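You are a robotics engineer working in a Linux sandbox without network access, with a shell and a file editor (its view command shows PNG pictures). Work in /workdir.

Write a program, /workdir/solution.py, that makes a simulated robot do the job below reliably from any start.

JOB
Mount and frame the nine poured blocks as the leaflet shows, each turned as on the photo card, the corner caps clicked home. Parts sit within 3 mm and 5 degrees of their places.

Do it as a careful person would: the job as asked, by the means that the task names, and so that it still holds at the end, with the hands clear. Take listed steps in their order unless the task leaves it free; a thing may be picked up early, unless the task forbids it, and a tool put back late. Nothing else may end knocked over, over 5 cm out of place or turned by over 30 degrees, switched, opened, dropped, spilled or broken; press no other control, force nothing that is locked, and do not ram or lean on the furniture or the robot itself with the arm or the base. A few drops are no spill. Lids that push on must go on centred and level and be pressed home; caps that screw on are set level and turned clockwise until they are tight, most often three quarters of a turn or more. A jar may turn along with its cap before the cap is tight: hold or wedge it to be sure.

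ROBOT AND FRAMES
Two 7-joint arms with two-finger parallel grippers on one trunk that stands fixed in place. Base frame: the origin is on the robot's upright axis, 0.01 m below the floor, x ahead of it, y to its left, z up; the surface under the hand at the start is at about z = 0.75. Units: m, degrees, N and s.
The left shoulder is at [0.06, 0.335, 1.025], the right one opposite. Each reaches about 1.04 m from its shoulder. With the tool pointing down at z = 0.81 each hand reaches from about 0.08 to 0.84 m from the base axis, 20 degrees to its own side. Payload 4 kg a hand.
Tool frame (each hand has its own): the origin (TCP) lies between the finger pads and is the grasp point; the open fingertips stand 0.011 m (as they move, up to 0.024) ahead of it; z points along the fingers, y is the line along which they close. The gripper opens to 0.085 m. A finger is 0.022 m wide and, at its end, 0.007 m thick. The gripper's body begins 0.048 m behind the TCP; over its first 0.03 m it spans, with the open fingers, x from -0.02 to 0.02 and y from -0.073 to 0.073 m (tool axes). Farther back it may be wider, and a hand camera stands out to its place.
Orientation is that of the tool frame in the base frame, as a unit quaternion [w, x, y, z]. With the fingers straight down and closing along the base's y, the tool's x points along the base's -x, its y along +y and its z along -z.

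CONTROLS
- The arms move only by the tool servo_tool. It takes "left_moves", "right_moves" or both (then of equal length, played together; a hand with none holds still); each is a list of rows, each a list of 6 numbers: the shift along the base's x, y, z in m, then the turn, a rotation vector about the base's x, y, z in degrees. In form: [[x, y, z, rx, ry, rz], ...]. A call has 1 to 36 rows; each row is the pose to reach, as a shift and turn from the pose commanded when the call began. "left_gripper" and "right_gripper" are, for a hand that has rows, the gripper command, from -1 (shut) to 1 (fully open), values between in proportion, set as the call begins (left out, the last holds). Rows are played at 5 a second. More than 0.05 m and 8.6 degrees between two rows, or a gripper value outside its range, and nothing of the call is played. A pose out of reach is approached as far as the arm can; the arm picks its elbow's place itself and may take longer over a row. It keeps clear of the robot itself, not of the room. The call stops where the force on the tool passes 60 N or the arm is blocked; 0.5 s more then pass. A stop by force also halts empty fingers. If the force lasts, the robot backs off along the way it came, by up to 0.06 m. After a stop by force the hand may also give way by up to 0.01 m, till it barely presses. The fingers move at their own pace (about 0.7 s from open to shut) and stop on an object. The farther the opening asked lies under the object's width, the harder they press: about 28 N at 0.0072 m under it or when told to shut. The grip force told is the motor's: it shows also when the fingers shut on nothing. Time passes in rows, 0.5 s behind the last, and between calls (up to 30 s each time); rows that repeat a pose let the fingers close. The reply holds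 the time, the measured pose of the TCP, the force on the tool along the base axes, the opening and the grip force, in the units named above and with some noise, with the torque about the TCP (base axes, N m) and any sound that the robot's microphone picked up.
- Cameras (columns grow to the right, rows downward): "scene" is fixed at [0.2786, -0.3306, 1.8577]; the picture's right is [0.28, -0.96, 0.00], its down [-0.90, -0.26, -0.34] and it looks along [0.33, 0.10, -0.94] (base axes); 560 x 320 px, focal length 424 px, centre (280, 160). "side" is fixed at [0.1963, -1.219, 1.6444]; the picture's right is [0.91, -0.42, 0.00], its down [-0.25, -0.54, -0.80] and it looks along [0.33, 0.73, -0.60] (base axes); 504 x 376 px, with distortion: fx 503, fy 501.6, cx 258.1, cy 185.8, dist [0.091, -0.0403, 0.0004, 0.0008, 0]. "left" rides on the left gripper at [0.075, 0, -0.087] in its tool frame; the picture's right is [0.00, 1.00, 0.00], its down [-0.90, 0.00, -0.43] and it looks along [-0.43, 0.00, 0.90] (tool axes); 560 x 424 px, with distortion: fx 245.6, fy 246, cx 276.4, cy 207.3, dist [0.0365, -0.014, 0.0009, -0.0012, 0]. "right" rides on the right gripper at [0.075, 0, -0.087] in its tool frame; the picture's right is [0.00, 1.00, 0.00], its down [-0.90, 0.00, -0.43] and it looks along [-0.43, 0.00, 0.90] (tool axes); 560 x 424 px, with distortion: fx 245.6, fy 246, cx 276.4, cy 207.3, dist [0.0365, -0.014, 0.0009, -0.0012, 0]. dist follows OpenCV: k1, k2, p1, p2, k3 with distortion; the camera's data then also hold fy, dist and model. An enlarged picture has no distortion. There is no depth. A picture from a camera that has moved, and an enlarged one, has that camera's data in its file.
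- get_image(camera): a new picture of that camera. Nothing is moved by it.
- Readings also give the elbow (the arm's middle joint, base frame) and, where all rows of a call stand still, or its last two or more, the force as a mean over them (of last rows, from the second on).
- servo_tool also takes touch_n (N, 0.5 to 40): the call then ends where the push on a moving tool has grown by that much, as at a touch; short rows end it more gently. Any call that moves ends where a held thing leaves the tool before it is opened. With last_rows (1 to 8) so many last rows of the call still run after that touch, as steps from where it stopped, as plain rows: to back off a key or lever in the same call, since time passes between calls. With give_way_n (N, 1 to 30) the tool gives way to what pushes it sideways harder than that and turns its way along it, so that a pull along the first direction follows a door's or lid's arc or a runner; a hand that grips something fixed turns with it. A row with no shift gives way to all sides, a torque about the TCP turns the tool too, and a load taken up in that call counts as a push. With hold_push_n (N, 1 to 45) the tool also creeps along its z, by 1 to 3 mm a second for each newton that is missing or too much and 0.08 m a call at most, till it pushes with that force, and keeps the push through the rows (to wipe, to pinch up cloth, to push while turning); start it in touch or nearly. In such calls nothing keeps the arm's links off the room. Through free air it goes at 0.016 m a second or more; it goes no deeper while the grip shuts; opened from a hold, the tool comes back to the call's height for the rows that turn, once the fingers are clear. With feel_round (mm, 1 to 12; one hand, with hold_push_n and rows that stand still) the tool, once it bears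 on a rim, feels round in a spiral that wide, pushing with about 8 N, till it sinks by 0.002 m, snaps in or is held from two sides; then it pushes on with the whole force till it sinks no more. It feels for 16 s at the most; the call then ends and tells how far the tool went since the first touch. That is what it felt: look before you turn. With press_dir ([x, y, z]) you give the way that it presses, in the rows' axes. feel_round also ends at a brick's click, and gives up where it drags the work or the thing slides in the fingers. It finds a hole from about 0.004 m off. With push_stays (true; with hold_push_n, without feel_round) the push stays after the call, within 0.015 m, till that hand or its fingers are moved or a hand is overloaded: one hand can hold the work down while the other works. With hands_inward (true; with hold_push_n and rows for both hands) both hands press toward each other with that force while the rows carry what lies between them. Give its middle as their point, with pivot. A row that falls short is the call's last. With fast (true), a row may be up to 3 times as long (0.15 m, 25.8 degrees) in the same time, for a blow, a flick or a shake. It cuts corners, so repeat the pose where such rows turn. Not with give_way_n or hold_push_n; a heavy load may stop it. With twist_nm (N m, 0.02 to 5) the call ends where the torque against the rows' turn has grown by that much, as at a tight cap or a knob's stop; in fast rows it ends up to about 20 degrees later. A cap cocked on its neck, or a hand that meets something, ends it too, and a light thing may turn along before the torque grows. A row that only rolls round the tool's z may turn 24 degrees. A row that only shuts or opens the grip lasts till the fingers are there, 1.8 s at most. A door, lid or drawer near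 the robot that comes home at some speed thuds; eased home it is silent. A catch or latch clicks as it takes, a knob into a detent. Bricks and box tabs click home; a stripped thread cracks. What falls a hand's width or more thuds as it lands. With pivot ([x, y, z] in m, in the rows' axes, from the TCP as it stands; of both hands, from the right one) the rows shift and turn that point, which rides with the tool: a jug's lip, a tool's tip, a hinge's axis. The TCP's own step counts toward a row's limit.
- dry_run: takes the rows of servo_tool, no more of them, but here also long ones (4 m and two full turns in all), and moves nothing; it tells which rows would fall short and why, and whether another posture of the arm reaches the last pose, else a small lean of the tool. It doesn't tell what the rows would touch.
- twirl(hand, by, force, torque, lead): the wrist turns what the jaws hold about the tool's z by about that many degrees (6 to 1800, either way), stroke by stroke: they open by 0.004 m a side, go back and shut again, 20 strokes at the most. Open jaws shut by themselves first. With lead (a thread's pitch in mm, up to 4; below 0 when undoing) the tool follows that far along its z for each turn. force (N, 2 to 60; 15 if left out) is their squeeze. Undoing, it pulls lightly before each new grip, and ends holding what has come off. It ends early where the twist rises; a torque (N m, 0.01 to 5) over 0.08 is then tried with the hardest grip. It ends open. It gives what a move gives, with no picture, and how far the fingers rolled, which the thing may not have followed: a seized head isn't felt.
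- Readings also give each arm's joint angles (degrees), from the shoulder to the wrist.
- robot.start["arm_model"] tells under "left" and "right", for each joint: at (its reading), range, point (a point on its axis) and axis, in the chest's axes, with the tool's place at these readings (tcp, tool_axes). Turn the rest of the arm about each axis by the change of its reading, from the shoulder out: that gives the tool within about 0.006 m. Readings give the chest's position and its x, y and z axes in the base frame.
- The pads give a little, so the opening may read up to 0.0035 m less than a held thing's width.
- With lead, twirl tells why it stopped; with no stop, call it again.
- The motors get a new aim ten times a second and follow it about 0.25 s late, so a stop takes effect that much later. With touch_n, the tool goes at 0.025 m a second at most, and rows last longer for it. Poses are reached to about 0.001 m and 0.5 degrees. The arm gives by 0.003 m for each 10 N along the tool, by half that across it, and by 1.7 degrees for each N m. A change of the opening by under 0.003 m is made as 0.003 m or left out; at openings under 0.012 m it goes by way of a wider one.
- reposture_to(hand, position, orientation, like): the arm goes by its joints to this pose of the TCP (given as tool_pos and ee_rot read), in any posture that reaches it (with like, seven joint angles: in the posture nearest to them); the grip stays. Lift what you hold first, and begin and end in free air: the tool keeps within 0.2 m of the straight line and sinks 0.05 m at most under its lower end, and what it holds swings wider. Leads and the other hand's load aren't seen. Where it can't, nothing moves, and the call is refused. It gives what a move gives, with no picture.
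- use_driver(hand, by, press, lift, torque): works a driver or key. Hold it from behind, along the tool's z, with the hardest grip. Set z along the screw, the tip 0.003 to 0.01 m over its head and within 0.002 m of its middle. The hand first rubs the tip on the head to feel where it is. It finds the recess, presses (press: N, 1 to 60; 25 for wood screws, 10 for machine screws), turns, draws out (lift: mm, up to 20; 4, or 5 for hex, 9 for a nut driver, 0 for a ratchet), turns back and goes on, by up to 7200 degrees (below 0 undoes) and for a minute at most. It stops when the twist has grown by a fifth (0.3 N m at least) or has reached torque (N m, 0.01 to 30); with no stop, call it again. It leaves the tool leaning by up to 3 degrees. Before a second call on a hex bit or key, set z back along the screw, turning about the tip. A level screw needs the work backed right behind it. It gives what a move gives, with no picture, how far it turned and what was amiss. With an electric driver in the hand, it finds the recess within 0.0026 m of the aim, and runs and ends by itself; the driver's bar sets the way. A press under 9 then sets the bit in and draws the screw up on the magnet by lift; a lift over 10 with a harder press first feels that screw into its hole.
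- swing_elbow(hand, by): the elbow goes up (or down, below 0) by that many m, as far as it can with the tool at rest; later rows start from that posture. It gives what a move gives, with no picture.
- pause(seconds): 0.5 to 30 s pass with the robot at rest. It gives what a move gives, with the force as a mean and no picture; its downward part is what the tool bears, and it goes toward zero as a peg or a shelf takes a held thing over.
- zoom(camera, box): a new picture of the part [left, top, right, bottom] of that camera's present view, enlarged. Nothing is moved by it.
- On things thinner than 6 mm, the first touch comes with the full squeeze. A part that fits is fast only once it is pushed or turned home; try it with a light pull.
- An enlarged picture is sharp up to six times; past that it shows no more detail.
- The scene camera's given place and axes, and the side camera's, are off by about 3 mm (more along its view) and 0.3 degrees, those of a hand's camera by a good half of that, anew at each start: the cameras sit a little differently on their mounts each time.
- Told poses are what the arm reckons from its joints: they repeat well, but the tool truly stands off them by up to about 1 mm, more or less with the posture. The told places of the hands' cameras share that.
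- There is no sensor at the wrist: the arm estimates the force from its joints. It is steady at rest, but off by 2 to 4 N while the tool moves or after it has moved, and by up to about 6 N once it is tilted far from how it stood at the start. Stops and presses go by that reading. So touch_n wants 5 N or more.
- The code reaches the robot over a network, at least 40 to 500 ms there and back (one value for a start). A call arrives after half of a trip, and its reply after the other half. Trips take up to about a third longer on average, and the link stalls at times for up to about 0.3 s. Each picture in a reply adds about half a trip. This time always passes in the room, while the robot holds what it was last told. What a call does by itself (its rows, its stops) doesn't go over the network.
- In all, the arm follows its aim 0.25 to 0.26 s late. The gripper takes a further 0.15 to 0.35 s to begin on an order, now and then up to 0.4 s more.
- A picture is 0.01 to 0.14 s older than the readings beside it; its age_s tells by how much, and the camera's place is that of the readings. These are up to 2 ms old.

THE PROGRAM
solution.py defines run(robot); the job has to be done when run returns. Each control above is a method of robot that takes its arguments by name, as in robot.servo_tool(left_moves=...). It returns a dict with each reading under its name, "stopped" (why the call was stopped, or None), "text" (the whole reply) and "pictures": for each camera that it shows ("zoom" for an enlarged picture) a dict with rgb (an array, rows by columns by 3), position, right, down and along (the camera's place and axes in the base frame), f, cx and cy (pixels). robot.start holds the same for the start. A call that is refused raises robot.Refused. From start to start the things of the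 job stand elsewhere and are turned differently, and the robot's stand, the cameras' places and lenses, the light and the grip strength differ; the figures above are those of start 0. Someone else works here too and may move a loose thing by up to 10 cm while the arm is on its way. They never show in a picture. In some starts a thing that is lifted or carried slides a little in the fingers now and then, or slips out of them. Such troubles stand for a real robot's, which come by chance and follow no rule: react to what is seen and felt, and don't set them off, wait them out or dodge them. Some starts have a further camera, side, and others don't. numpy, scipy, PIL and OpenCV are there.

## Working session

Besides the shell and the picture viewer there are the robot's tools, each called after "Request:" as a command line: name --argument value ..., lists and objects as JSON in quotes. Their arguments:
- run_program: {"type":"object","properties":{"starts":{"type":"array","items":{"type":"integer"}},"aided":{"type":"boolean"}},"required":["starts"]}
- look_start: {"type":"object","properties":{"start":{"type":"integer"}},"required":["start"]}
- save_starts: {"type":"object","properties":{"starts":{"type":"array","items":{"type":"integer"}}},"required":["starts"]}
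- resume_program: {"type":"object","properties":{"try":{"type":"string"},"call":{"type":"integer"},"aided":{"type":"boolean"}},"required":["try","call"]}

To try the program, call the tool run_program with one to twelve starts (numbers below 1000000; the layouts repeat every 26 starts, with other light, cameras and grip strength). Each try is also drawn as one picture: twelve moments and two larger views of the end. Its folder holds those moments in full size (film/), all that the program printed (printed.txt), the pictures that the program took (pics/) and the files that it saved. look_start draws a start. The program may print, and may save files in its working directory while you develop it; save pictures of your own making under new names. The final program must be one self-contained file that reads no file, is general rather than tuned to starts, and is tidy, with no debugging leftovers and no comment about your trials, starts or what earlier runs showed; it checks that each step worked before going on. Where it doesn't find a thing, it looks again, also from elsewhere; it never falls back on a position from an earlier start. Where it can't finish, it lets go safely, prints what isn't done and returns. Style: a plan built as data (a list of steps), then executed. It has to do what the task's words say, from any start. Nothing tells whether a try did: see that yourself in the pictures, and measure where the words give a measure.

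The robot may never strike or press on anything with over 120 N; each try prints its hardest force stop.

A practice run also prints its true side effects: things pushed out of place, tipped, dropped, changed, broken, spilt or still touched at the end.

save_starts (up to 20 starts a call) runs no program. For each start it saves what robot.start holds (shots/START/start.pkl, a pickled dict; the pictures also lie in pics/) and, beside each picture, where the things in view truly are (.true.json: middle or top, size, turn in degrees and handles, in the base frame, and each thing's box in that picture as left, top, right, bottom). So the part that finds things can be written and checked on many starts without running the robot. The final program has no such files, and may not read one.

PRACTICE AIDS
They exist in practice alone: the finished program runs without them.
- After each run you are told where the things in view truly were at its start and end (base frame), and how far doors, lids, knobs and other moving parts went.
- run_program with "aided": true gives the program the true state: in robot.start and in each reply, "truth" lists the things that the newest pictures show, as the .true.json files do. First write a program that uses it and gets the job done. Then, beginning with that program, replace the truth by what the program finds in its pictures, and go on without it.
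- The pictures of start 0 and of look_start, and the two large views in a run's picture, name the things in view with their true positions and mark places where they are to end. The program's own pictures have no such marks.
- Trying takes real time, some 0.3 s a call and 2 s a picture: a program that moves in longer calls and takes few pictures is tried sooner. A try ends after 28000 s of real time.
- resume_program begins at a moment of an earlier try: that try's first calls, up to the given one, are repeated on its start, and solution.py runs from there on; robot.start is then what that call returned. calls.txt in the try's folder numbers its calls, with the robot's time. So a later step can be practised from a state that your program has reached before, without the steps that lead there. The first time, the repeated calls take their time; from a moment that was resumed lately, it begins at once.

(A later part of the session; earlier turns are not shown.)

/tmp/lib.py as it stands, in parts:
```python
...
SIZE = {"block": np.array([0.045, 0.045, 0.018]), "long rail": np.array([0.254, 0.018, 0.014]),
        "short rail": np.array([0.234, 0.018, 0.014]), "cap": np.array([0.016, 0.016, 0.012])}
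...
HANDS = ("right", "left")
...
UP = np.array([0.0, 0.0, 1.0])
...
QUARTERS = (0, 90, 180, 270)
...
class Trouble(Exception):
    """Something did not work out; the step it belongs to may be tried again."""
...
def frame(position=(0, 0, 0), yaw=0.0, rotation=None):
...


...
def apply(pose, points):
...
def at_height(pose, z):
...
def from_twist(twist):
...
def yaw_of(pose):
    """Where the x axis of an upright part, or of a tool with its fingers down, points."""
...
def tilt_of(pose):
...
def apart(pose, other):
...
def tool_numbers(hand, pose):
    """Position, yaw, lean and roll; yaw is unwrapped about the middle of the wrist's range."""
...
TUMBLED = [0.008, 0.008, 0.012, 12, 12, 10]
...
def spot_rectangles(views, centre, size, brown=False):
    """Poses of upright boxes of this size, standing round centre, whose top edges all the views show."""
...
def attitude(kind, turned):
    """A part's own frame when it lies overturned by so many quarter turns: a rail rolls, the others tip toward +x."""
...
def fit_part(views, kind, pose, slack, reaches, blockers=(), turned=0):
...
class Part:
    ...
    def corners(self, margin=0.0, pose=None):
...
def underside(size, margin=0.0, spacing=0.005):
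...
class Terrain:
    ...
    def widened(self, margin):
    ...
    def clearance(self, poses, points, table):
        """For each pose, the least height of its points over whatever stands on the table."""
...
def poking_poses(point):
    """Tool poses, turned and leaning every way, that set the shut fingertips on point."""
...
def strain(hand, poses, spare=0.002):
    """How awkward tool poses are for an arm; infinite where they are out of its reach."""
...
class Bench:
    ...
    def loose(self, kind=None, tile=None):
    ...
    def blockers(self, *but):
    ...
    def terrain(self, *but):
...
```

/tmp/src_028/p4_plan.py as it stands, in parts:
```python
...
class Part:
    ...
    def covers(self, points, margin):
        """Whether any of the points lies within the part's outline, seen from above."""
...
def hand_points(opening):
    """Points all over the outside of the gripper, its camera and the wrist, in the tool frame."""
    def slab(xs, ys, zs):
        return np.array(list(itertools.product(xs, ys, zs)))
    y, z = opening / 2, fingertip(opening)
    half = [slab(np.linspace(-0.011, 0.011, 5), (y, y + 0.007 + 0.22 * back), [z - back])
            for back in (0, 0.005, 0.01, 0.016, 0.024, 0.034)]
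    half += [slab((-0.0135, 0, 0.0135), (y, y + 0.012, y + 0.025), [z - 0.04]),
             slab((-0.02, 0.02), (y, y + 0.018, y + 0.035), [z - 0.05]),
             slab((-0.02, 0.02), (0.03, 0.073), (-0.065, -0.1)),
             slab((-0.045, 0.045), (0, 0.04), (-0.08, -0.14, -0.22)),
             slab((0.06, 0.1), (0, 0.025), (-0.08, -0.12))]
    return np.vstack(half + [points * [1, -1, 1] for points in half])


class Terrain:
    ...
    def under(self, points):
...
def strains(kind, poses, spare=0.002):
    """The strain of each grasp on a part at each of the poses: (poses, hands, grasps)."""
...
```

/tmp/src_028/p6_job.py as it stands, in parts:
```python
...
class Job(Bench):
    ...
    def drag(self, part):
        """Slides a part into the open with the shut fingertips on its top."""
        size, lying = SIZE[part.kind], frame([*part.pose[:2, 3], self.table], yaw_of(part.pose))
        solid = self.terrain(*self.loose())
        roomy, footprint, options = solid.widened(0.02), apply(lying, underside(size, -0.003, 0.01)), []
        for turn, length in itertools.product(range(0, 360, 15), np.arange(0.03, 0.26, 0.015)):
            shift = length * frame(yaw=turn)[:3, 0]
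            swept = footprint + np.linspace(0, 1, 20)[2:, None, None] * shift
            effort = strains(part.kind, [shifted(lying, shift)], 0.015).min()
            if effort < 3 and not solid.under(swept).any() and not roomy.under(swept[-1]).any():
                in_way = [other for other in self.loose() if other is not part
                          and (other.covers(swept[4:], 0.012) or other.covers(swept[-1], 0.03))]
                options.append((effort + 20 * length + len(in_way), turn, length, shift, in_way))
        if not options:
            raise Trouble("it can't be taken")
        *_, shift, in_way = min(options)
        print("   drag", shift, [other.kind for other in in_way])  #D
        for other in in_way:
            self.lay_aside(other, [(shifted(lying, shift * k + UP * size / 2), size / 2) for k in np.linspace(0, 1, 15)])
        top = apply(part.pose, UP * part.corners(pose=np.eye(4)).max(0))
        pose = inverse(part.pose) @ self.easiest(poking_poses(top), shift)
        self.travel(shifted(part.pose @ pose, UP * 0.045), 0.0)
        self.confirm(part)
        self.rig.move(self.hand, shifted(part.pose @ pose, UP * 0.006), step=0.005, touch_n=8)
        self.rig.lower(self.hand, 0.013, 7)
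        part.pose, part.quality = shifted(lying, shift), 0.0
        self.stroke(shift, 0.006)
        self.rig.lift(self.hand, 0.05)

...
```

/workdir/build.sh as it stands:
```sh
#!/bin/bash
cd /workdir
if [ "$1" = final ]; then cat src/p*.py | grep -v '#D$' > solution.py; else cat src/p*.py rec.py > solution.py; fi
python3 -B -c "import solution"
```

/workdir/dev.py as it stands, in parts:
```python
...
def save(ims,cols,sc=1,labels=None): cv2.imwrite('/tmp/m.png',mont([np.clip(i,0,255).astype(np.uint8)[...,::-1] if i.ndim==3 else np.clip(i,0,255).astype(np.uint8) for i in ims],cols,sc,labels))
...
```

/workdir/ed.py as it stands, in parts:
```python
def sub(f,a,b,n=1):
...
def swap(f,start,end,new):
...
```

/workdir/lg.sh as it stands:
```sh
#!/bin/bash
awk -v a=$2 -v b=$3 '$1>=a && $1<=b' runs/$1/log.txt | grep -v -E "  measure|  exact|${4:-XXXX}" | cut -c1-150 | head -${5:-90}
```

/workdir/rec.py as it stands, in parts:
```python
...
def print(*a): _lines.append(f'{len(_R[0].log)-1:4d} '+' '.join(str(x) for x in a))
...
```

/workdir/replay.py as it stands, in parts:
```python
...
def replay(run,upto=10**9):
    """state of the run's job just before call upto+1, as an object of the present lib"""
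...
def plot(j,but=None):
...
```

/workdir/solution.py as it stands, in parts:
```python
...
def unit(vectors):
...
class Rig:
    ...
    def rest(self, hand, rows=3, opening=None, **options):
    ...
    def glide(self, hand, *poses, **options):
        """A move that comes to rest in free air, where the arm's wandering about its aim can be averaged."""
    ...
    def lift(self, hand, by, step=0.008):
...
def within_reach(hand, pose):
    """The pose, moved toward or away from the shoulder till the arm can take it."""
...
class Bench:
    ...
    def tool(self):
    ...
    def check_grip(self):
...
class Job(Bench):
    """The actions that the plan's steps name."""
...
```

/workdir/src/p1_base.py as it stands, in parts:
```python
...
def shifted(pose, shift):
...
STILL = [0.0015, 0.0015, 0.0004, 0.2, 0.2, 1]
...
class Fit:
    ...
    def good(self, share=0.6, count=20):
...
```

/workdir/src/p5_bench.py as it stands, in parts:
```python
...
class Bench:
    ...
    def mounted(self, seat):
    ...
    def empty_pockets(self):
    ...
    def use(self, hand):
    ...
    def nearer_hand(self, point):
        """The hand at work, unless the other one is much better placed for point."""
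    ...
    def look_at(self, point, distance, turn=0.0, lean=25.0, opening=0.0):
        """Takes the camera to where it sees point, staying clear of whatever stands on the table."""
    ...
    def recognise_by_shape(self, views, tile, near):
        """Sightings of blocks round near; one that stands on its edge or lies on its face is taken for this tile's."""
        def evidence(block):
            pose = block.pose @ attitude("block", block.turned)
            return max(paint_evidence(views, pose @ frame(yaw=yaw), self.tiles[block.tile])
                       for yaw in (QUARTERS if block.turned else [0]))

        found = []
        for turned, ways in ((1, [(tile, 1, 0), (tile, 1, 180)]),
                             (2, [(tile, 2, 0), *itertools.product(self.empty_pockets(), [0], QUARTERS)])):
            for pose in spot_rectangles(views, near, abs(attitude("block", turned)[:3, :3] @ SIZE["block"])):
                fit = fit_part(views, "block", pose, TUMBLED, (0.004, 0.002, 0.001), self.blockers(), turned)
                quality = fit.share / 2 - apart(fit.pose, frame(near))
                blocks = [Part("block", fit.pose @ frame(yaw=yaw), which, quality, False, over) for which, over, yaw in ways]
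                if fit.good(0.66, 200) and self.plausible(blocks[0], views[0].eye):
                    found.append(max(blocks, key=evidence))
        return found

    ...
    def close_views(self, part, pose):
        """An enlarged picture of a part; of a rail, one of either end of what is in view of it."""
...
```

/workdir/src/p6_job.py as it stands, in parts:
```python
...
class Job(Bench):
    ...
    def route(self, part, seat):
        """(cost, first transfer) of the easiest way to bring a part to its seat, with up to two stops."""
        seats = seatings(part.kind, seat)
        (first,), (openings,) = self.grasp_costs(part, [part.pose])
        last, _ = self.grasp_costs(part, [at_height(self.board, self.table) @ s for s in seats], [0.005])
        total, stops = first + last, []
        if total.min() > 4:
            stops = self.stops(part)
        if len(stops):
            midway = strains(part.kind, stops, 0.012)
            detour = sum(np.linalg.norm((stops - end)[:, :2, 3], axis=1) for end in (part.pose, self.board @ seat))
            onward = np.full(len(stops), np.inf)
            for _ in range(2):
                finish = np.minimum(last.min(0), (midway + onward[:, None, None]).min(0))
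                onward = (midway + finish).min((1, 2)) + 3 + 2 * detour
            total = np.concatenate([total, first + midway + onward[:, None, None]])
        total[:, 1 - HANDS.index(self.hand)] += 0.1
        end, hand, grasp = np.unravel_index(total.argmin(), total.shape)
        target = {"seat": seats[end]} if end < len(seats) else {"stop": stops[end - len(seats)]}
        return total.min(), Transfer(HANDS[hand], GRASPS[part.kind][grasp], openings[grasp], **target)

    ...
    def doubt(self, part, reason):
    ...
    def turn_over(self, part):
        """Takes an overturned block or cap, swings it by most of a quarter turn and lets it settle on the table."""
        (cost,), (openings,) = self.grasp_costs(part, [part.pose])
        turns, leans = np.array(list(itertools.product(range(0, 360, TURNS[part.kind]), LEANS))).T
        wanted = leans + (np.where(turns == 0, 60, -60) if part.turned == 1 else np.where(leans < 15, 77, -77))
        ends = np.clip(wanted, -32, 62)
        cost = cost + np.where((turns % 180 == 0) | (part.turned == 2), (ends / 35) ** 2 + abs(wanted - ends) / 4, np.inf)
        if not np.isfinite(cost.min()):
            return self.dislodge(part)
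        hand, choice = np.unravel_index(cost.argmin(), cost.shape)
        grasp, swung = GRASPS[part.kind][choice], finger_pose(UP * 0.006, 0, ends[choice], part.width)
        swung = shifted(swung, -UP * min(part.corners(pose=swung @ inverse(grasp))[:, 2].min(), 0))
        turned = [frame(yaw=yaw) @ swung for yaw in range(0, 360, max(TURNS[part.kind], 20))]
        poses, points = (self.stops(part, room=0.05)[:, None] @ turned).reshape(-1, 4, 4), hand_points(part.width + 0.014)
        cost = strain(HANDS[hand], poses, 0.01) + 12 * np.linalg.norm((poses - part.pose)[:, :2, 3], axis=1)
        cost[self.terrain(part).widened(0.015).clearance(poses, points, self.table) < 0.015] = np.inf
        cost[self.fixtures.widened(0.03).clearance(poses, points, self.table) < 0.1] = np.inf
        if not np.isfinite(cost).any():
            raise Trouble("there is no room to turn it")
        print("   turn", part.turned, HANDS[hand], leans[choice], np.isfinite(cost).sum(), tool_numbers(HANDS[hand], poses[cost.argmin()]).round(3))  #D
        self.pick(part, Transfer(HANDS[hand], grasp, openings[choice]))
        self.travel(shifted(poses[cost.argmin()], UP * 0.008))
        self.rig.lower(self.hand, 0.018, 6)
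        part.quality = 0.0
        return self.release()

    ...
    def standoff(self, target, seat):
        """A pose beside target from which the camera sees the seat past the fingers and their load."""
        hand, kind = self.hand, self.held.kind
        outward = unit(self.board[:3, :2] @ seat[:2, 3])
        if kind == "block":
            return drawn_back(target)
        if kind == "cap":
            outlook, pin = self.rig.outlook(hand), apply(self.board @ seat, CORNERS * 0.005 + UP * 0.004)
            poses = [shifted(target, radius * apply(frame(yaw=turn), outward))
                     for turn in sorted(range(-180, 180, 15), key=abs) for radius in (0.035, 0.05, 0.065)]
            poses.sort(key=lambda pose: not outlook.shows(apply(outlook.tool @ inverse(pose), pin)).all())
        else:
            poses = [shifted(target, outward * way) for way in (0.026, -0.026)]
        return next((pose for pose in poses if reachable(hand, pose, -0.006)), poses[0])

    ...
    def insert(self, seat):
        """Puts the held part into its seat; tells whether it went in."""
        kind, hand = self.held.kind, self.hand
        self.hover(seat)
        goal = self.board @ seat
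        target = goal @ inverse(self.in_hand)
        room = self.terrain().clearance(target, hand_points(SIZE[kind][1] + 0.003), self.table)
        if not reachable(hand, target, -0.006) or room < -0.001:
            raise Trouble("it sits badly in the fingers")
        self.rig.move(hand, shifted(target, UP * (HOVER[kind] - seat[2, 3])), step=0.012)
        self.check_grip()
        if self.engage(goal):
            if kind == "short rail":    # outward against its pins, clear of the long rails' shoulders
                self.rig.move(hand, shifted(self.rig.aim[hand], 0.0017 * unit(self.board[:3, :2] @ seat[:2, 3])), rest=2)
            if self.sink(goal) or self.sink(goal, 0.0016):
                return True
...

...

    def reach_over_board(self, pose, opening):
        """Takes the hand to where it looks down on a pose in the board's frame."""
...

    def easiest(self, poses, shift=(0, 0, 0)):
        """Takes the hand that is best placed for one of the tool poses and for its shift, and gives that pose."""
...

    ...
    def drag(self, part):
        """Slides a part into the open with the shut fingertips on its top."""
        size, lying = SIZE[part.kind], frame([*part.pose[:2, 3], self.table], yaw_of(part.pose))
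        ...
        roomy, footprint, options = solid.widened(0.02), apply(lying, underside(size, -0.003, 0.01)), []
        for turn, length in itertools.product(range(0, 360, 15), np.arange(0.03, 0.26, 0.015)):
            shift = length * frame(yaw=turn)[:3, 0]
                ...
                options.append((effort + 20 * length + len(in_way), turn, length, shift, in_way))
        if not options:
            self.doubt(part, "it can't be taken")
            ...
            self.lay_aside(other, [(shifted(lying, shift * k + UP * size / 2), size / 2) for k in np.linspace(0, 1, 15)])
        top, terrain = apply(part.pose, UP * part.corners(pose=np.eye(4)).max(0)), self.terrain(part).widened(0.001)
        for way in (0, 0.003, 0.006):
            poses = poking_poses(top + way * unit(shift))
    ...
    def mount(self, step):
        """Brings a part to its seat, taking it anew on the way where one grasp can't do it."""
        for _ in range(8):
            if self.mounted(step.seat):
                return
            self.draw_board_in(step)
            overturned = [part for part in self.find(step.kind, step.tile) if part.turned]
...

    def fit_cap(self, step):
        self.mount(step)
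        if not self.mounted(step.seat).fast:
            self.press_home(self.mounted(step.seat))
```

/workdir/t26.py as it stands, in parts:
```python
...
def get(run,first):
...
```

```bash
cd /workdir && cp -r src /tmp/src_030 && cat ed.py && grep -n "INJECT" runs/030_start237/log.txt | tail -3 && grep -n -E "^(STILL|LYING|TUMBLED|FIXED)" src/*.py && cat > t41.py <<'E'
from t26 import *
import time
j,V=get('030_start236',370)
print([v.call for v in V])
lost=[p for p in j.loose('block') if not p.quality][0]
point=at_height(lost.pose,j.table)[:3,3]; print(point)
size=abs(attitude('block',.5)[:3,:3])@SIZE['block']
for rise in (0,.008,.016):
  t=time.time()
  C=spot_rectangles(V,point+UP*rise,SIZE['block'])
  for i,pose in enumerate(C):
    for q in QUARTERS:
        fit=fit_part(V,'block',at_height(pose,j.table+rise/2)@frame(yaw=q)@attitude('block',.5),TUMBLED,(0.007,0.004,0.002,0.001),j.blockers())
        if fit.share>.5: print(rise,i,pose[:2,3],round(yaw_of(pose)),q,round(fit.share,2),fit.count,apply(fit.pose,UP*.009),round(tilt_of(fit.pose)))
  print(len(C),time.time()-t)
save([v.rgb for v in V],2,1)
E
timeout 550 python3 t41.py 2>&1 | head -50
```

```text
def sub(f,a,b,n=1):
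    f='/workdir/src/'+f if not f.startswith('/') else f
    s=open(f).read(); assert s.count(a)>=1,(f,a); assert n==0 or s.count(a)==1,('ambiguous',f,a); open(f,'w').write(s.replace(a,b))
def swap(f,start,end,new):
    f='/workdir/src/'+f
    s=open(f).read(); assert s.count(start)==1,(f,start,s.count(start)); i=s.index(start); j=s.index(end,i+1) if end else len(s); open(f,'w').write(s[:i]+new+s[j:])
155: 349   INJECT short rail [ 0.747 -0.135  0.813] -9
173: 407   INJECT short rail [ 0.746 -0.141  0.813] -7
194: 449   INJECT short rail [0.662 0.045 0.801] -9
src/p1_base.py:257:FIXED = [1e-5] * 3 + [1e-3] * 3
src/p1_base.py:258:STILL = [0.0015, 0.0015, 0.0004, 0.2, 0.2, 1]
src/p1_base.py:259:LYING = [0.008, 0.008, 0.0006, 0.2, 0.2, 10]
src/p1_base.py:260:TUMBLED = [0.008, 0.008, 0.012, 12, 12, 10]
[372, 374, 376, 378]
[ 0.5103 -0.1439  0.736 ]
0 0 [ 0.5848 -0.0834] 0 0 0.71 401 [ 0.5862 -0.0834  0.7469] 32
0 0 [ 0.5848 -0.0834] 0 180 0.6 342 [ 0.5868 -0.0836  0.7424] 14
0 1 [ 0.6228 -0.0814] 0 0 0.58 177 [ 0.6303 -0.0804  0.7396] 46
0 3 [ 0.5808 -0.0414] 10 0 0.64 156 [ 0.5834 -0.0371  0.7514] 24
0 3 [ 0.5808 -0.0414] 10 270 0.53 173 [ 0.5816 -0.0365  0.7499] 23
0 4 [ 0.5168 -0.1474] 40 0 0.52 295 [ 0.5216 -0.1493  0.7373] 46
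0 4 [ 0.5168 -0.1474] 40 180 0.52 293 [ 0.5168 -0.1476  0.7485] 51
16 4.952261924743652
0.008 0 [ 0.5808 -0.0834] 0 0 0.71 402 [ 0.5862 -0.0834  0.7469] 32
0.008 0 [ 0.5808 -0.0834] 0 180 0.6 342 [ 0.5868 -0.0836  0.7424] 14
0.008 0 [ 0.5808 -0.0834] 0 270 0.5 285 [ 0.5854 -0.084   0.746 ] 28
0.008 2 [ 0.6208 -0.0814] 0 0 0.52 168 [ 0.6303 -0.0803  0.7395] 46
0.008 4 [ 0.5148 -0.1454] 40 270 0.51 291 [ 0.5217 -0.1467  0.7431] 43
16 4.8399131298065186
0.016 3 [ 0.5148 -0.1454] 50 180 0.54 304 [ 0.5116 -0.1429  0.7598] 56
0.016 5 [ 0.5748 -0.0834] 0 0 0.7 399 [ 0.5862 -0.0834  0.7469] 32
0.016 5 [ 0.5748 -0.0834] 0 180 0.59 333 [ 0.5867 -0.0835  0.7434] 14
0.016 5 [ 0.5748 -0.0834] 0 270 0.5 286 [ 0.5854 -0.084   0.7459] 27
0.016 10 [ 0.6188 -0.0854] 20 0 0.5 192 [ 0.6297 -0.0825  0.7383] 50
16 4.848888874053955
```

View /tmp/m.png

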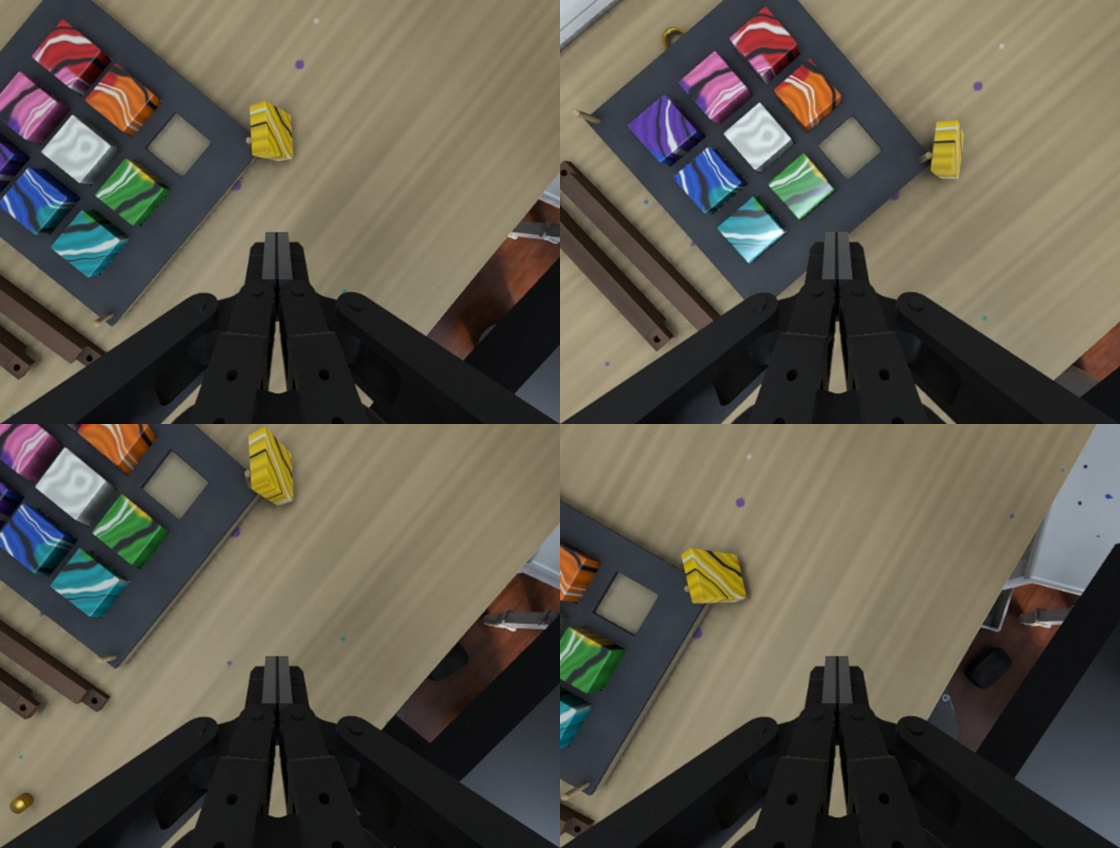

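```bash
cd /workdir && cat > t41.py <<'E'
from t26 import *
import time
j,V=get('030_start236',370)
lost=[p for p in j.loose('block') if not p.quality][0]
point=at_height(lost.pose,j.table)[:3,3]; print(point)
for turned in (1,2):
 for rise in np.arange(0,.04,.008):
  t=time.time()
  size=abs(attitude("block", turned)[:3, :3] @ SIZE["block"])
  C=spot_rectangles(V,point+UP*rise,size)
  for i,pose in enumerate(C):
    for q in (QUARTERS if turned==2 else (0,180)):
        start=at_height(pose,j.table+.0225)@frame(yaw=q)@from_twist([0,0,0,0,np.radians(35),0])@frame(-UP*.0225)
        fit=fit_part(V,'block',start,TUMBLED,(0.007,0.004,0.002,0.001),j.blockers(),1)
        if fit.share>.6 and apart(fit.pose,frame(point))<.05: print(turned,rise,i,pose[:2,3],round(yaw_of(pose)),q,round(fit.share,2),fit.count,apply(fit.pose,UP*.0225),round(tilt_of(fit.pose)))
  print(len(C),time.time()-t)
E
timeout 550 python3 t41.py 2>&1 | head -50
```

```text
[ 0.5103 -0.1439  0.736 ]
16 2.6161184310913086
16 2.6123862266540527
16 2.620039939880371
16 2.7400941848754883
16 2.708437919616699
2 0.0 4 [ 0.5168 -0.1474] 40 0 0.63 356 [ 0.5169 -0.1475  0.7609] 34
2 0.0 6 [ 0.5268 -0.1554] 20 0 0.95 539 [ 0.5231 -0.1535  0.7608] 34
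16 5.1951329708099365
2 0.008 3 [ 0.5248 -0.1534] 20 0 0.97 549 [ 0.5232 -0.1536  0.7608] 34
2 0.008 4 [ 0.5148 -0.1454] 40 0 0.63 356 [ 0.5168 -0.1475  0.761 ] 34
16 5.19063401222229
2 0.016 3 [ 0.5148 -0.1454] 50 0 0.63 358 [ 0.5168 -0.1474  0.7609] 34
16 5.048465251922607
16 4.781168699264526
2 0.032 7 [ 0.5228 -0.1494] 50 0 0.97 552 [ 0.5231 -0.1536  0.7608] 34
16 4.645713806152344
```

```bash
cd /workdir && cat > e1.py <<'E'
from ed import *
# leaning blocks
swap('p5_bench.py','''        found = []
        for turned, ways in ((1, [(tile, 1, 0)''','''                quality = fit.share / 2''','''        size, found = SIZE["block"], []
        leaning = from_twist([0, 0, size[0] / 2, 0, np.radians(35), 0]) @ frame(-UP * size[0] / 2)
        lying, on_edge = spot_rectangles(views, near, size), spot_rectangles(views, near, size[::-1])
        on_edge += [at_height(pose, self.table) @ frame(yaw=yaw) @ leaning for pose in lying for yaw in QUARTERS]
        for turned, poses, ways in ((1, on_edge, [(tile, 1, 0), (tile, 1, 180)]),
                                    (2, lying, [(tile, 2, 0), *itertools.product(self.empty_pockets(), [0], QUARTERS)])):
            for pose in poses:
                reaches = (0.007, 0.004, 0.002, 0.001) if tilt_of(pose) > 1 else (0.004, 0.002, 0.001)
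                fit = fit_part(views, "block", pose, TUMBLED, reaches, self.blockers(), turned)
''')
sub('p5_bench.py',"one that stands on its edge or lies on its face is taken for this tile's.","one that is on its edge or on its face is taken for this tile's.")
# finger taper
sub('p4_plan.py','0.007 + 0.22 * back','0.007 + 0.4 * back')
sub('p6_job.py','for s in seats], [0.005])','for s in seats], [0.001])')
sub('p6_job.py','hand_points(SIZE[kind][1] + 0.003), self.table)','hand_points(SIZE[kind][1] - 0.001), self.table)')
# two-stage drag
swap('p6_job.py','''        for turn, length in itertools.product(range(0, 360, 15), np.arange(0.03, 0.26, 0.015)):''','''        if not options:''','''        for turn, length, later in itertools.product(range(0, 360, 15), np.arange(0.03, 0.31, 0.015), (0.0, 0.12)):
            shift, next_shift = length * frame(yaw=yaw_of(self.board) + turn)[:3, 0], np.array([-later, 0, 0])
            swept = footprint + np.vstack([np.linspace(0, shift, 20)[2:], shift + next_shift])[:, None]
            effort = strains(part.kind, [shifted(lying, shift + next_shift)], 0.015).min()
            if effort < 3 and not solid.under(swept).any() and not roomy.under(swept[-1]).any():
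                in_way = [other for other in self.loose() if other is not part
                          and (other.covers(swept[4:], 0.012) or other.covers(swept[-1], 0.03))]
                options.append((effort + 20 * length + 50 * later + len(in_way), turn, length, shift, in_way))
''')
sub('p6_job.py','"""Slides a part into the open with the shut fingertips on its top."""','"""With the shut fingertips on its top, slides a part into the open, or to where the next slide can."""')
# caps that fall onto their pin
sub('p6_job.py','''    def fit_cap(self, step):
        self.mount(step)
''','''    def fit_cap(self, step):
        self.mount(step)
''')
sub('p6_job.py','''            if self.mounted(step.seat):
                return
''','''            if self.mounted(step.seat) or (step.kind == "cap" and self.has_fallen_on_pin(step.seat)):
                return
''')
sub('p6_job.py','''    def reach_over_board(self, pose, opening):''','''    def has_fallen_on_pin(self, seat):
        """Whether a cap that was let go of near this seat sits there; it then counts as mounted."""
        goal = self.board @ seat
        for cap in [cap for cap in self.loose("cap") if apart(cap.pose, goal) < (0.004 if cap.quality else 0.03)][:1]:
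            self.use(self.nearer_hand(goal[:3, 3]))
            self.look_at(goal[:3, 3], 0.2)
            fit = fit_part(self.close_views(cap, goal), "cap", shifted(goal, UP * 0.0015), STILL, (0.002, 0.001))
            print("   on pin", round(fit.share, 2), fit.count, ((fit.pose - goal)[:3, 3] * 1000).round(1))  #D
            if fit.good(0.7) and apart(fit.pose, goal) < 0.0025:
                cap.seat, cap.pose, cap.turned, cap.quality = seat, goal, 0, fit.share
        return bool(self.mounted(seat))

    def reach_over_board(self, pose, opening):''')
E
python3 e1.py && grep -n "def good" -A4 src/p1_base.py; grep -h "   cap [01]" runs/028*/log.txt | awk '{print $3}' | sort -n | uniq -c | tr '\n' ' '; echo;  grep -h "cap top" runs/028*/log.txt | awk '{print int($4)}' | sort -n | uniq -c | tr '\n' ' '
```

```text
321:    def good(self, share=0.6, count=20):
322-        return self.share >= share and self.count >= count
323-
324-
325-def seek_edges(view, pose, shape, reach):
      1 0.77       1 0.79       1 0.8       1 0.86       1 0.88       4 0.93       4 0.95      10 0.96      17 0.98       8 1.0 
     36 1      12 2 
```

```bash
cd /workdir && cat > inject2.py <<'E'



_done=set()
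def _drop(j,shift=None):
    if shift is not None: j.rig.glide(j.hand,within_reach(j.hand,shifted(j.rig.aim[j.hand],shift)),step=.012)
    w=j.held.width; print('  INJECT',j.held.kind,j.tool()[:3,3].round(3))
    j.rig.rest(j.hand,4,w+.012); j.rig.lift(j.hand,.03); j.rig.rest(j.hand,6,w-.009); j.check_grip()
_align=Job.align
def _align2(self,goal,height):
    ok=_align(self,goal,height); k=self.held.kind; n=sum(p.kind==k and p.seat is not None for p in self.parts)
    if (k,n) not in _done:
        _done.add((k,n)); out=unit((goal-self.board)[:3,3]*[1,1,0])
        if k=='cap' and n in (0,3): _drop(self)
        if k=='cap' and n==2: _drop(self,out*.014)
        if k=='long rail' and n==1: _drop(self,out*.03)
    if k=='short rail' and goal[0,3]>self.board[0,3] and 's' not in _done: _done.add('s'); _drop(self,np.array([.04,0,0]))
    return ok
Job.align=_align2
E
./build.sh && cat inject2.py >> solution.py && timeout 500 python3 reseek.py 030_start236 370 block 8 2>&1 | tail -5
```

```text
   askew [(0.47, 1, [0.515, -0.163, 0.006], 34)]
030_start236 370 41 s [(8, 0.47, False, 1, array([ 0.5147, -0.1628,  0.0061]))]
```

Request:
run_program --starts '[236,237,239,241]' --aided true

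```text
start 236: the program ran to its end; ended at 1568 s after 706 calls; force stops 0; side effects: none; picture: runs/031_start236/film.png
truly, at the start (base frame, m): backing board middle [0.679, -0.014, 0.754], turned -87.0 degrees; purple poured block middle [0.687, -0.359, 0.745], turned -179.0 degrees; pink poured block middle [0.839, -0.405, 0.745], turned 22.0 degrees; red poured block middle [0.61, -0.367, 0.745], turned -73.0 degrees; blue poured block middle [0.77, -0.215, 0.745], turned -171.0 degrees; white poured block middle [0.674, -0.189, 0.745], turned 28.0 degrees; orange poured block middle [0.666, -0.474, 0.745], turned -80.0 degrees; teal poured block middle [0.761, -0.38, 0.745], turned 39.0 degrees; green poured block middle [0.458, -0.323, 0.745], turned 68.0 degrees; yellow poured block middle [0.481, -0.166, 0.745], turned 88.0 degrees; long frame rail middle [0.624, 0.149, 0.743], turned 6.0 degrees; short frame rail middle [0.659, 0.193, 0.743], turned 5.0 degrees; long frame rail middle [0.786, 0.289, 0.743], turned -167.0 degrees; short frame rail middle [0.79, 0.463, 0.743], turned -163.0 degrees; corner cap middle [0.596, 0.399, 0.742], turned 40.0 degrees; corner cap middle [0.803, 0.21, 0.742], turned 97.0 degrees
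truly, at the end (base frame, m): backing board middle [0.657, -0.017, 0.754], turned -87.0 degrees; purple poured block middle [0.704, 0.048, 0.756], turned -87.0 degrees; pink poured block middle [0.707, -0.014, 0.756], turned -87.0 degrees; red poured block middle [0.71, -0.076, 0.756], turned -87.0 degrees; blue poured block middle [0.642, 0.045, 0.756], turned -87.0 degrees; white poured block middle [0.646, -0.017, 0.756], turned -87.0 degrees; orange poured block middle [0.649, -0.079, 0.756], turned -87.0 degrees; teal poured block middle [0.58, 0.042, 0.756], turned -87.0 degrees; green poured block middle [0.584, -0.021, 0.756], turned -87.0 degrees; yellow poured block middle [0.587, -0.082, 0.756], turned -87.0 degrees; long frame rail middle [0.639, 0.091, 0.758], turned 3.0 degrees; short frame rail middle [0.763, -0.011, 0.758], turned -87.0 degrees; long frame rail middle [0.65, -0.125, 0.758], turned -177.0 degrees; short frame rail middle [0.527, -0.023, 0.758], turned 93.0 degrees; corner cap middle [0.533, -0.131, 0.771], turned -27.0 degrees; corner cap middle [0.757, 0.097, 0.771], turned 117.0 degrees
 310 right rail: it slipped out of the fingers
 356 top rail: it isn't where it was
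 392 top rail: it slipped out of the fingers
 573 top left cap: it slipped out of the fingers
 637 bottom left cap: it slipped out of the fingers
 689 bottom right cap: it slipped out of the fingers
 706 The picture is mounted and framed.

start 237: the program ran to its end; ended at 1022 s after 415 calls; force stops 0; side effects: none; picture: runs/031_start237/film.png
truly, at the start (base frame, m): backing board middle [0.632, -0.131, 0.75], turned -92.0 degrees; purple poured block middle [0.672, -0.43, 0.741], turned 111.0 degrees; pink poured block middle [0.639, -0.564, 0.741], turned -82.0 degrees; red poured block middle [0.381, -0.247, 0.741], turned -57.0 degrees; blue poured block middle [0.716, -0.521, 0.741], turned 8.0 degrees; white poured block middle [0.555, -0.542, 0.741], turned -4.0 degrees; orange poured block middle [0.616, -0.325, 0.741], turned -170.0 degrees; teal poured block middle [0.485, -0.491, 0.741], turned -61.0 degrees; green poured block middle [0.695, -0.338, 0.741], turned 21.0 degrees; yellow poured block middle [0.49, -0.368, 0.741], turned -75.0 degrees; long frame rail middle [0.669, 0.035, 0.739], turned -12.0 degrees; short frame rail middle [0.532, 0.297, 0.739], turned 11.0 degrees; long frame rail middle [0.688, 0.116, 0.739], turned 180.0 degrees; short frame rail middle [0.609, 0.204, 0.739], turned -6.0 degrees; corner cap middle [0.407, 0.048, 0.738], turned -99.0 degrees; corner cap middle [0.401, -0.089, 0.738], turned 126.0 degrees
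truly, at the end (base frame, m): backing board middle [0.632, -0.131, 0.75], turned -92.0 degrees; purple poured block middle [0.685, -0.071, 0.752], turned -92.0 degrees; pink poured block middle [0.683, -0.133, 0.752], turned -92.0 degrees; red poured block middle [0.68, -0.195, 0.752], turned -92.0 degrees; blue poured block middle [0.622, -0.07, 0.752], turned -92.0 degrees; white poured block middle [0.621, -0.131, 0.752], turned -92.0 degrees; orange poured block middle [0.618, -0.192, 0.752], turned -92.0 degrees; teal poured block middle [0.561, -0.066, 0.752], turned -92.0 degrees; green poured block middle [0.559, -0.128, 0.752], turned -92.0 degrees; yellow poured block middle [0.556, -0.191, 0.752], turned -92.0 degrees; long frame rail middle [0.625, -0.023, 0.754], turned -2.0 degrees; short frame rail middle [0.532, 0.297, 0.739], turned 11.0 degrees; long frame rail middle [0.617, -0.239, 0.754], turned -2.0 degrees; short frame rail middle [0.813, -0.136, 0.739], turned 90.0 degrees; corner cap middle [0.401, -0.089, 0.738], turned 126.0 degrees; corner cap middle [0.75, 0.3, 0.738], turned 75.0 degrees
 282 right rail: it slipped out of the fingers
 369 top rail: it slipped out of the fingers
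 385 top rail: it is out of reach
 388 top rail: it is out of reach
 390 top rail: it is out of reach
 392 top rail: it is out of reach
 394 top rail: it is out of reach
 396 top rail: it is out of reach
 398 top rail: it is out of reach
 400 top rail: it is out of reach
 402 top rail: it is out of reach
 404 top rail: it is out of reach
 406 top rail: it is out of reach
 408 top rail: it is out of reach
 410 top rail: it is out of reach
 412 top rail: it is out of reach
 414 top rail: it is out of reach
 415 Not done: top rail; bottom rail; top left cap; top right cap; bottom left cap; bottom right cap

start 239: the program ran to its end; ended at 1210 s after 611 calls; force stops 0; side effects: none; picture: runs/031_start239/film.png
truly, at the start (base frame, m): backing board middle [0.558, 0.013, 0.763], turned 87.0 degrees; purple poured block middle [0.602, -0.176, 0.754], turned -129.0 degrees; pink poured block middle [0.619, -0.274, 0.754], turned -116.0 degrees; red poured block middle [0.759, -0.106, 0.754], turned 76.0 degrees; blue poured block middle [0.73, -0.285, 0.754], turned 31.0 degrees; white poured block middle [0.443, -0.29, 0.754], turned -117.0 degrees; orange poured block middle [0.471, -0.376, 0.754], turned -72.0 degrees; teal poured block middle [0.618, -0.408, 0.754], turned 6.0 degrees; green poured block middle [0.701, -0.198, 0.754], turned 74.0 degrees; yellow poured block middle [0.518, -0.198, 0.754], turned -63.0 degrees; long frame rail middle [0.6, 0.154, 0.752], turned -4.0 degrees; short frame rail middle [0.681, 0.201, 0.752], turned -3.0 degrees; long frame rail middle [0.788, 0.448, 0.752], turned 12.0 degrees; short frame rail middle [0.423, 0.359, 0.752], turned -80.0 degrees; corner cap middle [0.653, 0.251,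 0.751], turned 152.0 degrees; corner cap middle [0.944, 0.358, 0.751], turned -127.0 degrees
truly, at the end (base frame, m): backing board middle [0.497, -0.007, 0.763], turned 90.0 degrees; purple poured block middle [0.447, -0.069, 0.765], turned 90.0 degrees; pink poured block middle [0.448, -0.006, 0.765], turned 90.0 degrees; red poured block middle [0.447, 0.056, 0.765], turned 90.0 degrees; blue poured block middle [0.51, -0.068, 0.765], turned 90.0 degrees; white poured block middle [0.509, -0.006, 0.765], turned 90.0 degrees; orange poured block middle [0.509, 0.056, 0.765], turned 90.0 degrees; teal poured block middle [0.572, -0.069, 0.765], turned 90.0 degrees; green poured block middle [0.571, -0.007, 0.765], turned 90.0 degrees; yellow poured block middle [0.571, 0.056, 0.765], turned 90.0 degrees; long frame rail middle [0.509, -0.115, 0.767], turned 0.0 degrees; short frame rail middle [0.391, -0.007, 0.767], turned -90.0 degrees; long frame rail middle [0.509, 0.101, 0.767], turned 0.0 degrees; short frame rail middle [0.628, -0.007, 0.767], turned -90.0 degrees; corner cap middle [0.391, 0.101, 0.78], turned 141.0 degrees; corner cap middle [0.627, 0.101, 0.78], turned -90.0 degrees
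  48 calibrate the left camera: the board isn't where it was
 308 right rail: it slipped out of the fingers
 393 bottom rail: it slipped out of the fingers
 441 top left cap: it slipped out of the fingers
 490 bottom left cap: it slipped out of the fingers
 495 bottom left cap: it lies another way round
 512 bottom left cap: it lies another way round
 543 bottom left cap: it slipped out of the fingers
 594 bottom right cap: it slipped out of the fingers
 611 The picture is mounted and framed.

start 241: the program ran to its end; ended at 1456 s after 661 calls; force stops 0; side effects: none; picture: runs/031_start241/film.png
truly, at the start (base frame, m): backing board middle [0.65, -0.134, 0.753], turned -83.0 degrees; purple poured block middle [0.648, -0.438, 0.744], turned 13.0 degrees; pink poured block middle [0.761, -0.421, 0.744], turned -117.0 degrees; red poured block middle [0.695, -0.539, 0.744], turned 83.0 degrees; blue poured block middle [0.781, -0.341, 0.744], turned 176.0 degrees; white poured block middle [0.536, -0.579, 0.744], turned -19.0 degrees; orange poured block middle [0.434, -0.422, 0.744], turned -28.0 degrees; teal poured block middle [0.578, -0.417, 0.744], turned -100.0 degrees; green poured block middle [0.792, -0.498, 0.744], turned 109.0 degrees; yellow poured block middle [0.654, -0.354, 0.744], turned -138.0 degrees; long frame rail middle [0.629, 0.046, 0.742], turned 2.0 degrees; short frame rail middle [0.597, 0.156, 0.742], turned -177.0 degrees; long frame rail middle [0.593, 0.1, 0.742], turned 7.0 degrees; short frame rail middle [0.475, 0.199, 0.742], turned -4.0 degrees; corner cap middle [0.693, 0.353, 0.741], turned -69.0 degrees; corner cap middle [0.753, 0.215, 0.741], turned 151.0 degrees
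truly, at the end (base frame, m): backing board middle [0.641, -0.136, 0.753], turned -83.0 degrees; purple poured block middle [0.684, -0.069, 0.755], turned -83.0 degrees; pink poured block middle [0.692, -0.13, 0.755], turned -83.0 degrees; red poured block middle [0.699, -0.19, 0.755], turned -83.0 degrees; blue poured block middle [0.623, -0.076, 0.755], turned -83.0 degrees; white poured block middle [0.63, -0.137, 0.755], turned -83.0 degrees; orange poured block middle [0.638, -0.199, 0.755], turned -83.0 degrees; teal poured block middle [0.562, -0.083, 0.755], turned -83.0 degrees; green poured block middle [0.569, -0.144, 0.755], turned -83.0 degrees; yellow poured block middle [0.576, -0.206, 0.755], turned -83.0 degrees; long frame rail middle [0.618, -0.03, 0.757], turned 7.0 degrees; short frame rail middle [0.748, -0.123, 0.757], turned -83.0 degrees; long frame rail middle [0.643, -0.244, 0.757], turned 7.0 degrees; short frame rail middle [0.513, -0.152, 0.757], turned -83.0 degrees; corner cap middle [0.526, -0.258, 0.771], turned -122.0 degrees; corner cap middle [0.76, -0.23, 0.771], turned 70.0 degrees
 284 right rail: it slipped out of the fingers
 306 right rail: the fingers met something
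 384 top rail: it slipped out of the fingers
 468 top left cap: it slipped out of the fingers
 547 bottom left cap: it slipped out of the fingers
 554 bottom left cap: it lies another way round
 573 bottom left cap: it lies another way round
 588 bottom left cap: it lies another way round
 646 bottom right cap: it slipped out of the fingers
 661 The picture is mounted and framed.
```

```bash
cd /workdir && grep -h "on pin" runs/031*/log.txt; ./lg.sh 031_start241 284 335 "align|press" 30; ./lg.sh 031_start237 369 390 "align" 14; ./lg.sh 031_start236 392 530 "align|held|grip" 50; python3 chk.py runs/031*
```

```text
 576    on pin 0.96 54 [0.2 0.3 1.6]
 640    on pin 0.25 14 [ 0.1 -0.8  1.5]
 692    on pin 0.93 52 [-0.3 -0.2  1.6]
 444    on pin 1.0 56 [-0.8  0.2  1.4]
 546    on pin 0.27 15 [-1.3  0.2  1.5]
 597    on pin 1.0 56 [0.6 0.2 1.2]
 471    on pin 0.95 53 [ 0.4 -0.2  1.6]
 550    on pin 0.23 13 [-0.3 -0.9  1.5]
 649    on pin 0.98 55 [ 0.4 -0.3  1.6]
 284 right rail: it slipped out of the fingers
 284 right rail 631.1
 293   route inf right [  0.693  -0.268   0.764   6.99  -19.999  -0.019] 0.0 seat
 301    askew [(0.79, 0, [0.656, -0.273, 0.0], 3)]
 301   route inf right [  0.692  -0.27    0.764   8.177 -19.953   3.236] 0.0 seat
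 301    aside 2.5519250769539097 2.333741454953575 0.023 [0.01479328 0.         0.03126284]
 304    confirm 0 0.93 101 [  0.4   0.3  -3.  -52.5 -23.7  -3.1]
 306 right rail: the fingers met something
 308 right rail 706.7
 316   route inf right [  0.692  -0.268   0.764   7.004 -19.992  -0.02 ] 0.0 seat
 324   route inf right [  0.692  -0.268   0.764   6.999 -19.986  -0.013] 0.0 seat
 324    drag [ 0.02759063 -0.01177952  0.        ] []
 327    confirm 0 0.72 61 [ 0.2  0.1 -0.1  0.4  0.3  0.2]
 331    dragged [-3.3  1.  10.8]
 369 top rail: it slipped out of the fingers
 369 top rail 896.7
 372    aside inf 0.0 0.0 [0.02648251 0.         0.02876284]
 372    drag [-0.05915244  0.26344067  0.        ] ['cap']
 372    aside 0.02450687394670552 0.0 0.032 [-0.00131476  0.00035229  0.02684755]
 375    confirm 0 0.96 54 [ 0.4 -0.5 -0.1  0.1 -0.  -1.2]
 378    grip 0.0156 24.6 [-0.4  0.2  0.3  3.5  2.5 -6.1]
 381    held 1.0 28 [ 0. -0. -0.  0.  0. -0.]
 385 top rail: it is out of reach
 385 top rail 940.6
 388    aside inf 0.0 0.0 [0.02648251 0.         0.02876284]
 388    drag [-0.05915244  0.26344067  0.        ] []
 388 top rail: it is out of reach
 388 top rail 951.5
 392 top rail: it slipped out of the fingers
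 392 top rail 895.0
 395    aside inf 0.0 0.0 [0.02648251 0.         0.02876284]
 395    drag [-0.01426154  0.25460088  0.        ] ['cap']
 395    aside 0.18526705059768467 0.0 0.032 [-0.00348702  0.          0.02800999]
 397    confirm 0 0.93 52 [ 0.5  0.3  0.1 -0.2 -0.5  0.7]
 410    confirm 2 0.9 106 [ 0.2 -0.1 -0.   0.2  0.  -0.6]
 415    dragged [-0.2 -3.6  9. ]
 419    aside 1.6281694321306879 0.0 0.034 [-0.00607131  0.          0.02885004]
 422    confirm 2 0.81 77 [-0.  -0.4 -0.   0.4 -1.1 -0.2]
 433    roll left 288 [0.71     0.12     0.795944] 6 4
 436    confirm 2 0.86 126 [ 0.1  0.2  0.1 -0.5 -0.1 -2.2]
 457    roll left 459 [ 0.68     -0.09      0.795944] 4 4
 461    confirm 1 0.9 111 [ 0.3 -0.2  0.  -3.4  0.1  2.9]
 482   route 2.7 left [ 0.593 -0.2    0.765 -0.023 30.     0.   ] 0.034 seat
 486    confirm 0 0.96 90 [-0.  -0.1 -0.  -0.1 -2.9  2.8]
 493    board True 0.88 307 [-0.2  0.1  0.  -0.  -0.   0.3]
 504    down 0.0 6.9 [-1.9 -0.8  2.1]
 506    down 0.0016 -0.0 [-2.  -1.9  5. ]
 511    sits 0.82 61 [-0.9  0.2 -0.  -0.1 -0.8  4.1]
 511 bottom rail 1181.2
 511   route 0.4 left [ 0.797  0.465  0.766 17.012 14.988  0.001] 0.034 seat
 516    confirm 0 0.9 95 [ 0.9 -0.1  0.2  0.1  0.1  0.1]
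 523    board True 0.87 286 [ 0.  -0.5  0.2 -0.   0.   0.5]
031_start236 {} heard [(588, 'snap'), (618, 'snap'), (669, 'snap'), (704, 'snap')] maxF 31.0
031_start237 {} heard [] maxF 13.0
031_start239 {} heard [(454, 'snap'), (481, 'snap'), (574, 'snap'), (609, 'snap')] maxF 33.0
031_start241 {} heard [(484, 'snap'), (513, 'snap'), (627, 'snap'), (659, 'snap')] maxF 28.0
```

```bash
cd /workdir && cat > e2.py <<'E'
from ed import *
swap('p6_job.py','''    def easiest(self, poses, shift=(0, 0, 0)):''','''        if not np.isfinite(cost.min()):
            raise Trouble("it is out of reach")''','''    def stroke_costs(self, poses, shift):
        """How awkward it is for each hand to take each of the tool poses and to go on from there by shift."""
        moved = frame(shift) @ poses
        cost = np.array([strain(hand, poses) + strain(hand, moved) + 0.4 * (hand != self.hand) for hand in HANDS])
        cost[:, self.fixtures.clearance(np.array([poses, moved]), hand_points(0.05), self.table).min(0) < -0.02] = np.inf
        return cost

    def easiest(self, poses, shift=(0, 0, 0)):
        """Takes the hand that is best placed for one of the tool poses and for its shift, and gives that pose."""
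        cost = self.stroke_costs(poses, shift)
''')
sub('p6_job.py','''        if not options:
            self.doubt(part, "it can't be taken")
        *_, shift, in_way = min(options)
''','''        top = apply(part.pose, UP * part.corners(pose=np.eye(4)).max(0))
        for *_, shift, in_way in sorted(options):
            if np.isfinite(self.stroke_costs(poking_poses(top), shift)).sum() > 3:
                break
        else:
            self.doubt(part, "it can't be taken")
''')
sub('p6_job.py','''        top, terrain = apply(part.pose, UP * part.corners(pose=np.eye(4)).max(0)), self.terrain(part).widened(0.001)
''','''        terrain = self.terrain(part).widened(0.001)
''')
sub('p6_job.py','''            poses = [shifted(target, outward * way) for way in (0.026, -0.026)]
''','''            behind = outward[0] > 0.7   # nothing is held over the table behind the board, which is hard to reach
            poses = [shifted(target, outward * way) for way in (0.026, -0.026)[int(behind):]]
''')
E
python3 e2.py && cat > t42.py <<'E'
from replay import *
j=replay('runs/031_start237',388)
r=[p for p in j.loose('short rail') if p.turned][0]
j.use=lambda h:print('use',h)
def tr(g,o=None): print('travel',g[:3,3],tool_numbers('right',g)); raise SystemExit
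j.travel=tr
j.drag(r)
E
timeout 550 python3 t42.py 2>&1 | tail
```

```text
Traceback (most recent call last):
  File "/workdir/t42.py", line 7, in <module>
    j.drag(r)
    ~~~~~~^^^
  File "/tmp/lib.py", line 2053, in drag
    self.doubt(part, "it can't be taken")
    ~~~~~~~~~~^^^^^^^^^^^^^^^^^^^^^^^^^^^
  File "/tmp/lib.py", line 1648, in doubt
    raise Trouble(reason)
lib.Trouble: it can't be taken
```

```bash
cd /workdir && cat > t42.py <<'E'
from replay import *
j=replay('runs/031_start237',388)
part=[p for p in j.loose('short rail') if p.turned][0]; self=j
print(part.pose[:3,3],j.board[:3,3],yaw_of(j.board))
size, lying = SIZE[part.kind], frame([*part.pose[:2, 3], self.table], yaw_of(part.pose))
solid = self.terrain(*self.loose())
roomy, footprint, options = solid.widened(0.02), apply(lying, underside(size, -0.003, 0.01)), []
top = apply(part.pose, UP * part.corners(pose=np.eye(4)).max(0))
for turn, length, later in itertools.product((90,105,255,270), (.24,.27,.3), (0.0, 0.12)):
    shift, next_shift = length * frame(yaw=yaw_of(self.board) + turn)[:3, 0], np.array([-later, 0, 0])
    swept = footprint + np.vstack([np.linspace(0, shift, 20)[2:], shift + next_shift])[:, None]
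    effort = strains(part.kind, [shifted(lying, shift + next_shift)], 0.015).min()
    P=poking_poses(top)
    print(turn,length,later,round(effort,1),solid.under(swept).any(),roomy.under(swept[-1]).any(),np.isfinite(j.stroke_costs(P,shift)).sum(1),[np.isfinite(strain(h,P)+strain(h,frame(shift)@P)).sum() for h in HANDS])
save([plot(j)],1)
E
timeout 550 python3 t42.py 2>&1 | tail -30
```

```text
[ 0.8129 -0.1371  0.7323] [ 0.62   -0.1307  0.7322] -2.344814427863838
90 0.24 0.0 inf False True [0 1] [3, 4]
90 0.24 0.12 0.2 False True [0 1] [3, 4]
90 0.27 0.0 inf False True [0 0] [1, 3]
90 0.27 0.12 0.1 False False [0 0] [1, 3]
90 0.3 0.0 inf False True [0 0] [1, 3]
90 0.3 0.12 0.1 False False [0 0] [1, 3]
105 0.24 0.0 1.4 False True [5 0] [19, 1]
105 0.24 0.12 0.1 True True [5 0] [19, 1]
105 0.27 0.0 0.8 False False [3 0] [15, 0]
105 0.27 0.12 0.1 False False [3 0] [15, 0]
105 0.3 0.0 0.6 False False [1 0] [12, 1]
105 0.3 0.12 0.1 False False [1 0] [12, 1]
255 0.24 0.0 0.2 True True [9 0] [33, 0]
255 0.24 0.12 0.1 True True [9 0] [33, 0]
255 0.27 0.0 0.2 True False [9 0] [32, 0]
255 0.27 0.12 0.1 True False [9 0] [32, 0]
255 0.3 0.0 0.1 True False [7 0] [30, 0]
255 0.3 0.12 0.1 True False [7 0] [30, 0]
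270 0.24 0.0 inf True True [12  0] [33, 0]
270 0.24 0.12 0.1 True True [12  0] [33, 0]
270 0.27 0.0 inf True True [10  0] [32, 0]
270 0.27 0.12 0.1 True False [10  0] [32, 0]
270 0.3 0.0 inf True True [8 0] [32, 0]
270 0.3 0.12 0.1 True False [8 0] [32, 0]
```

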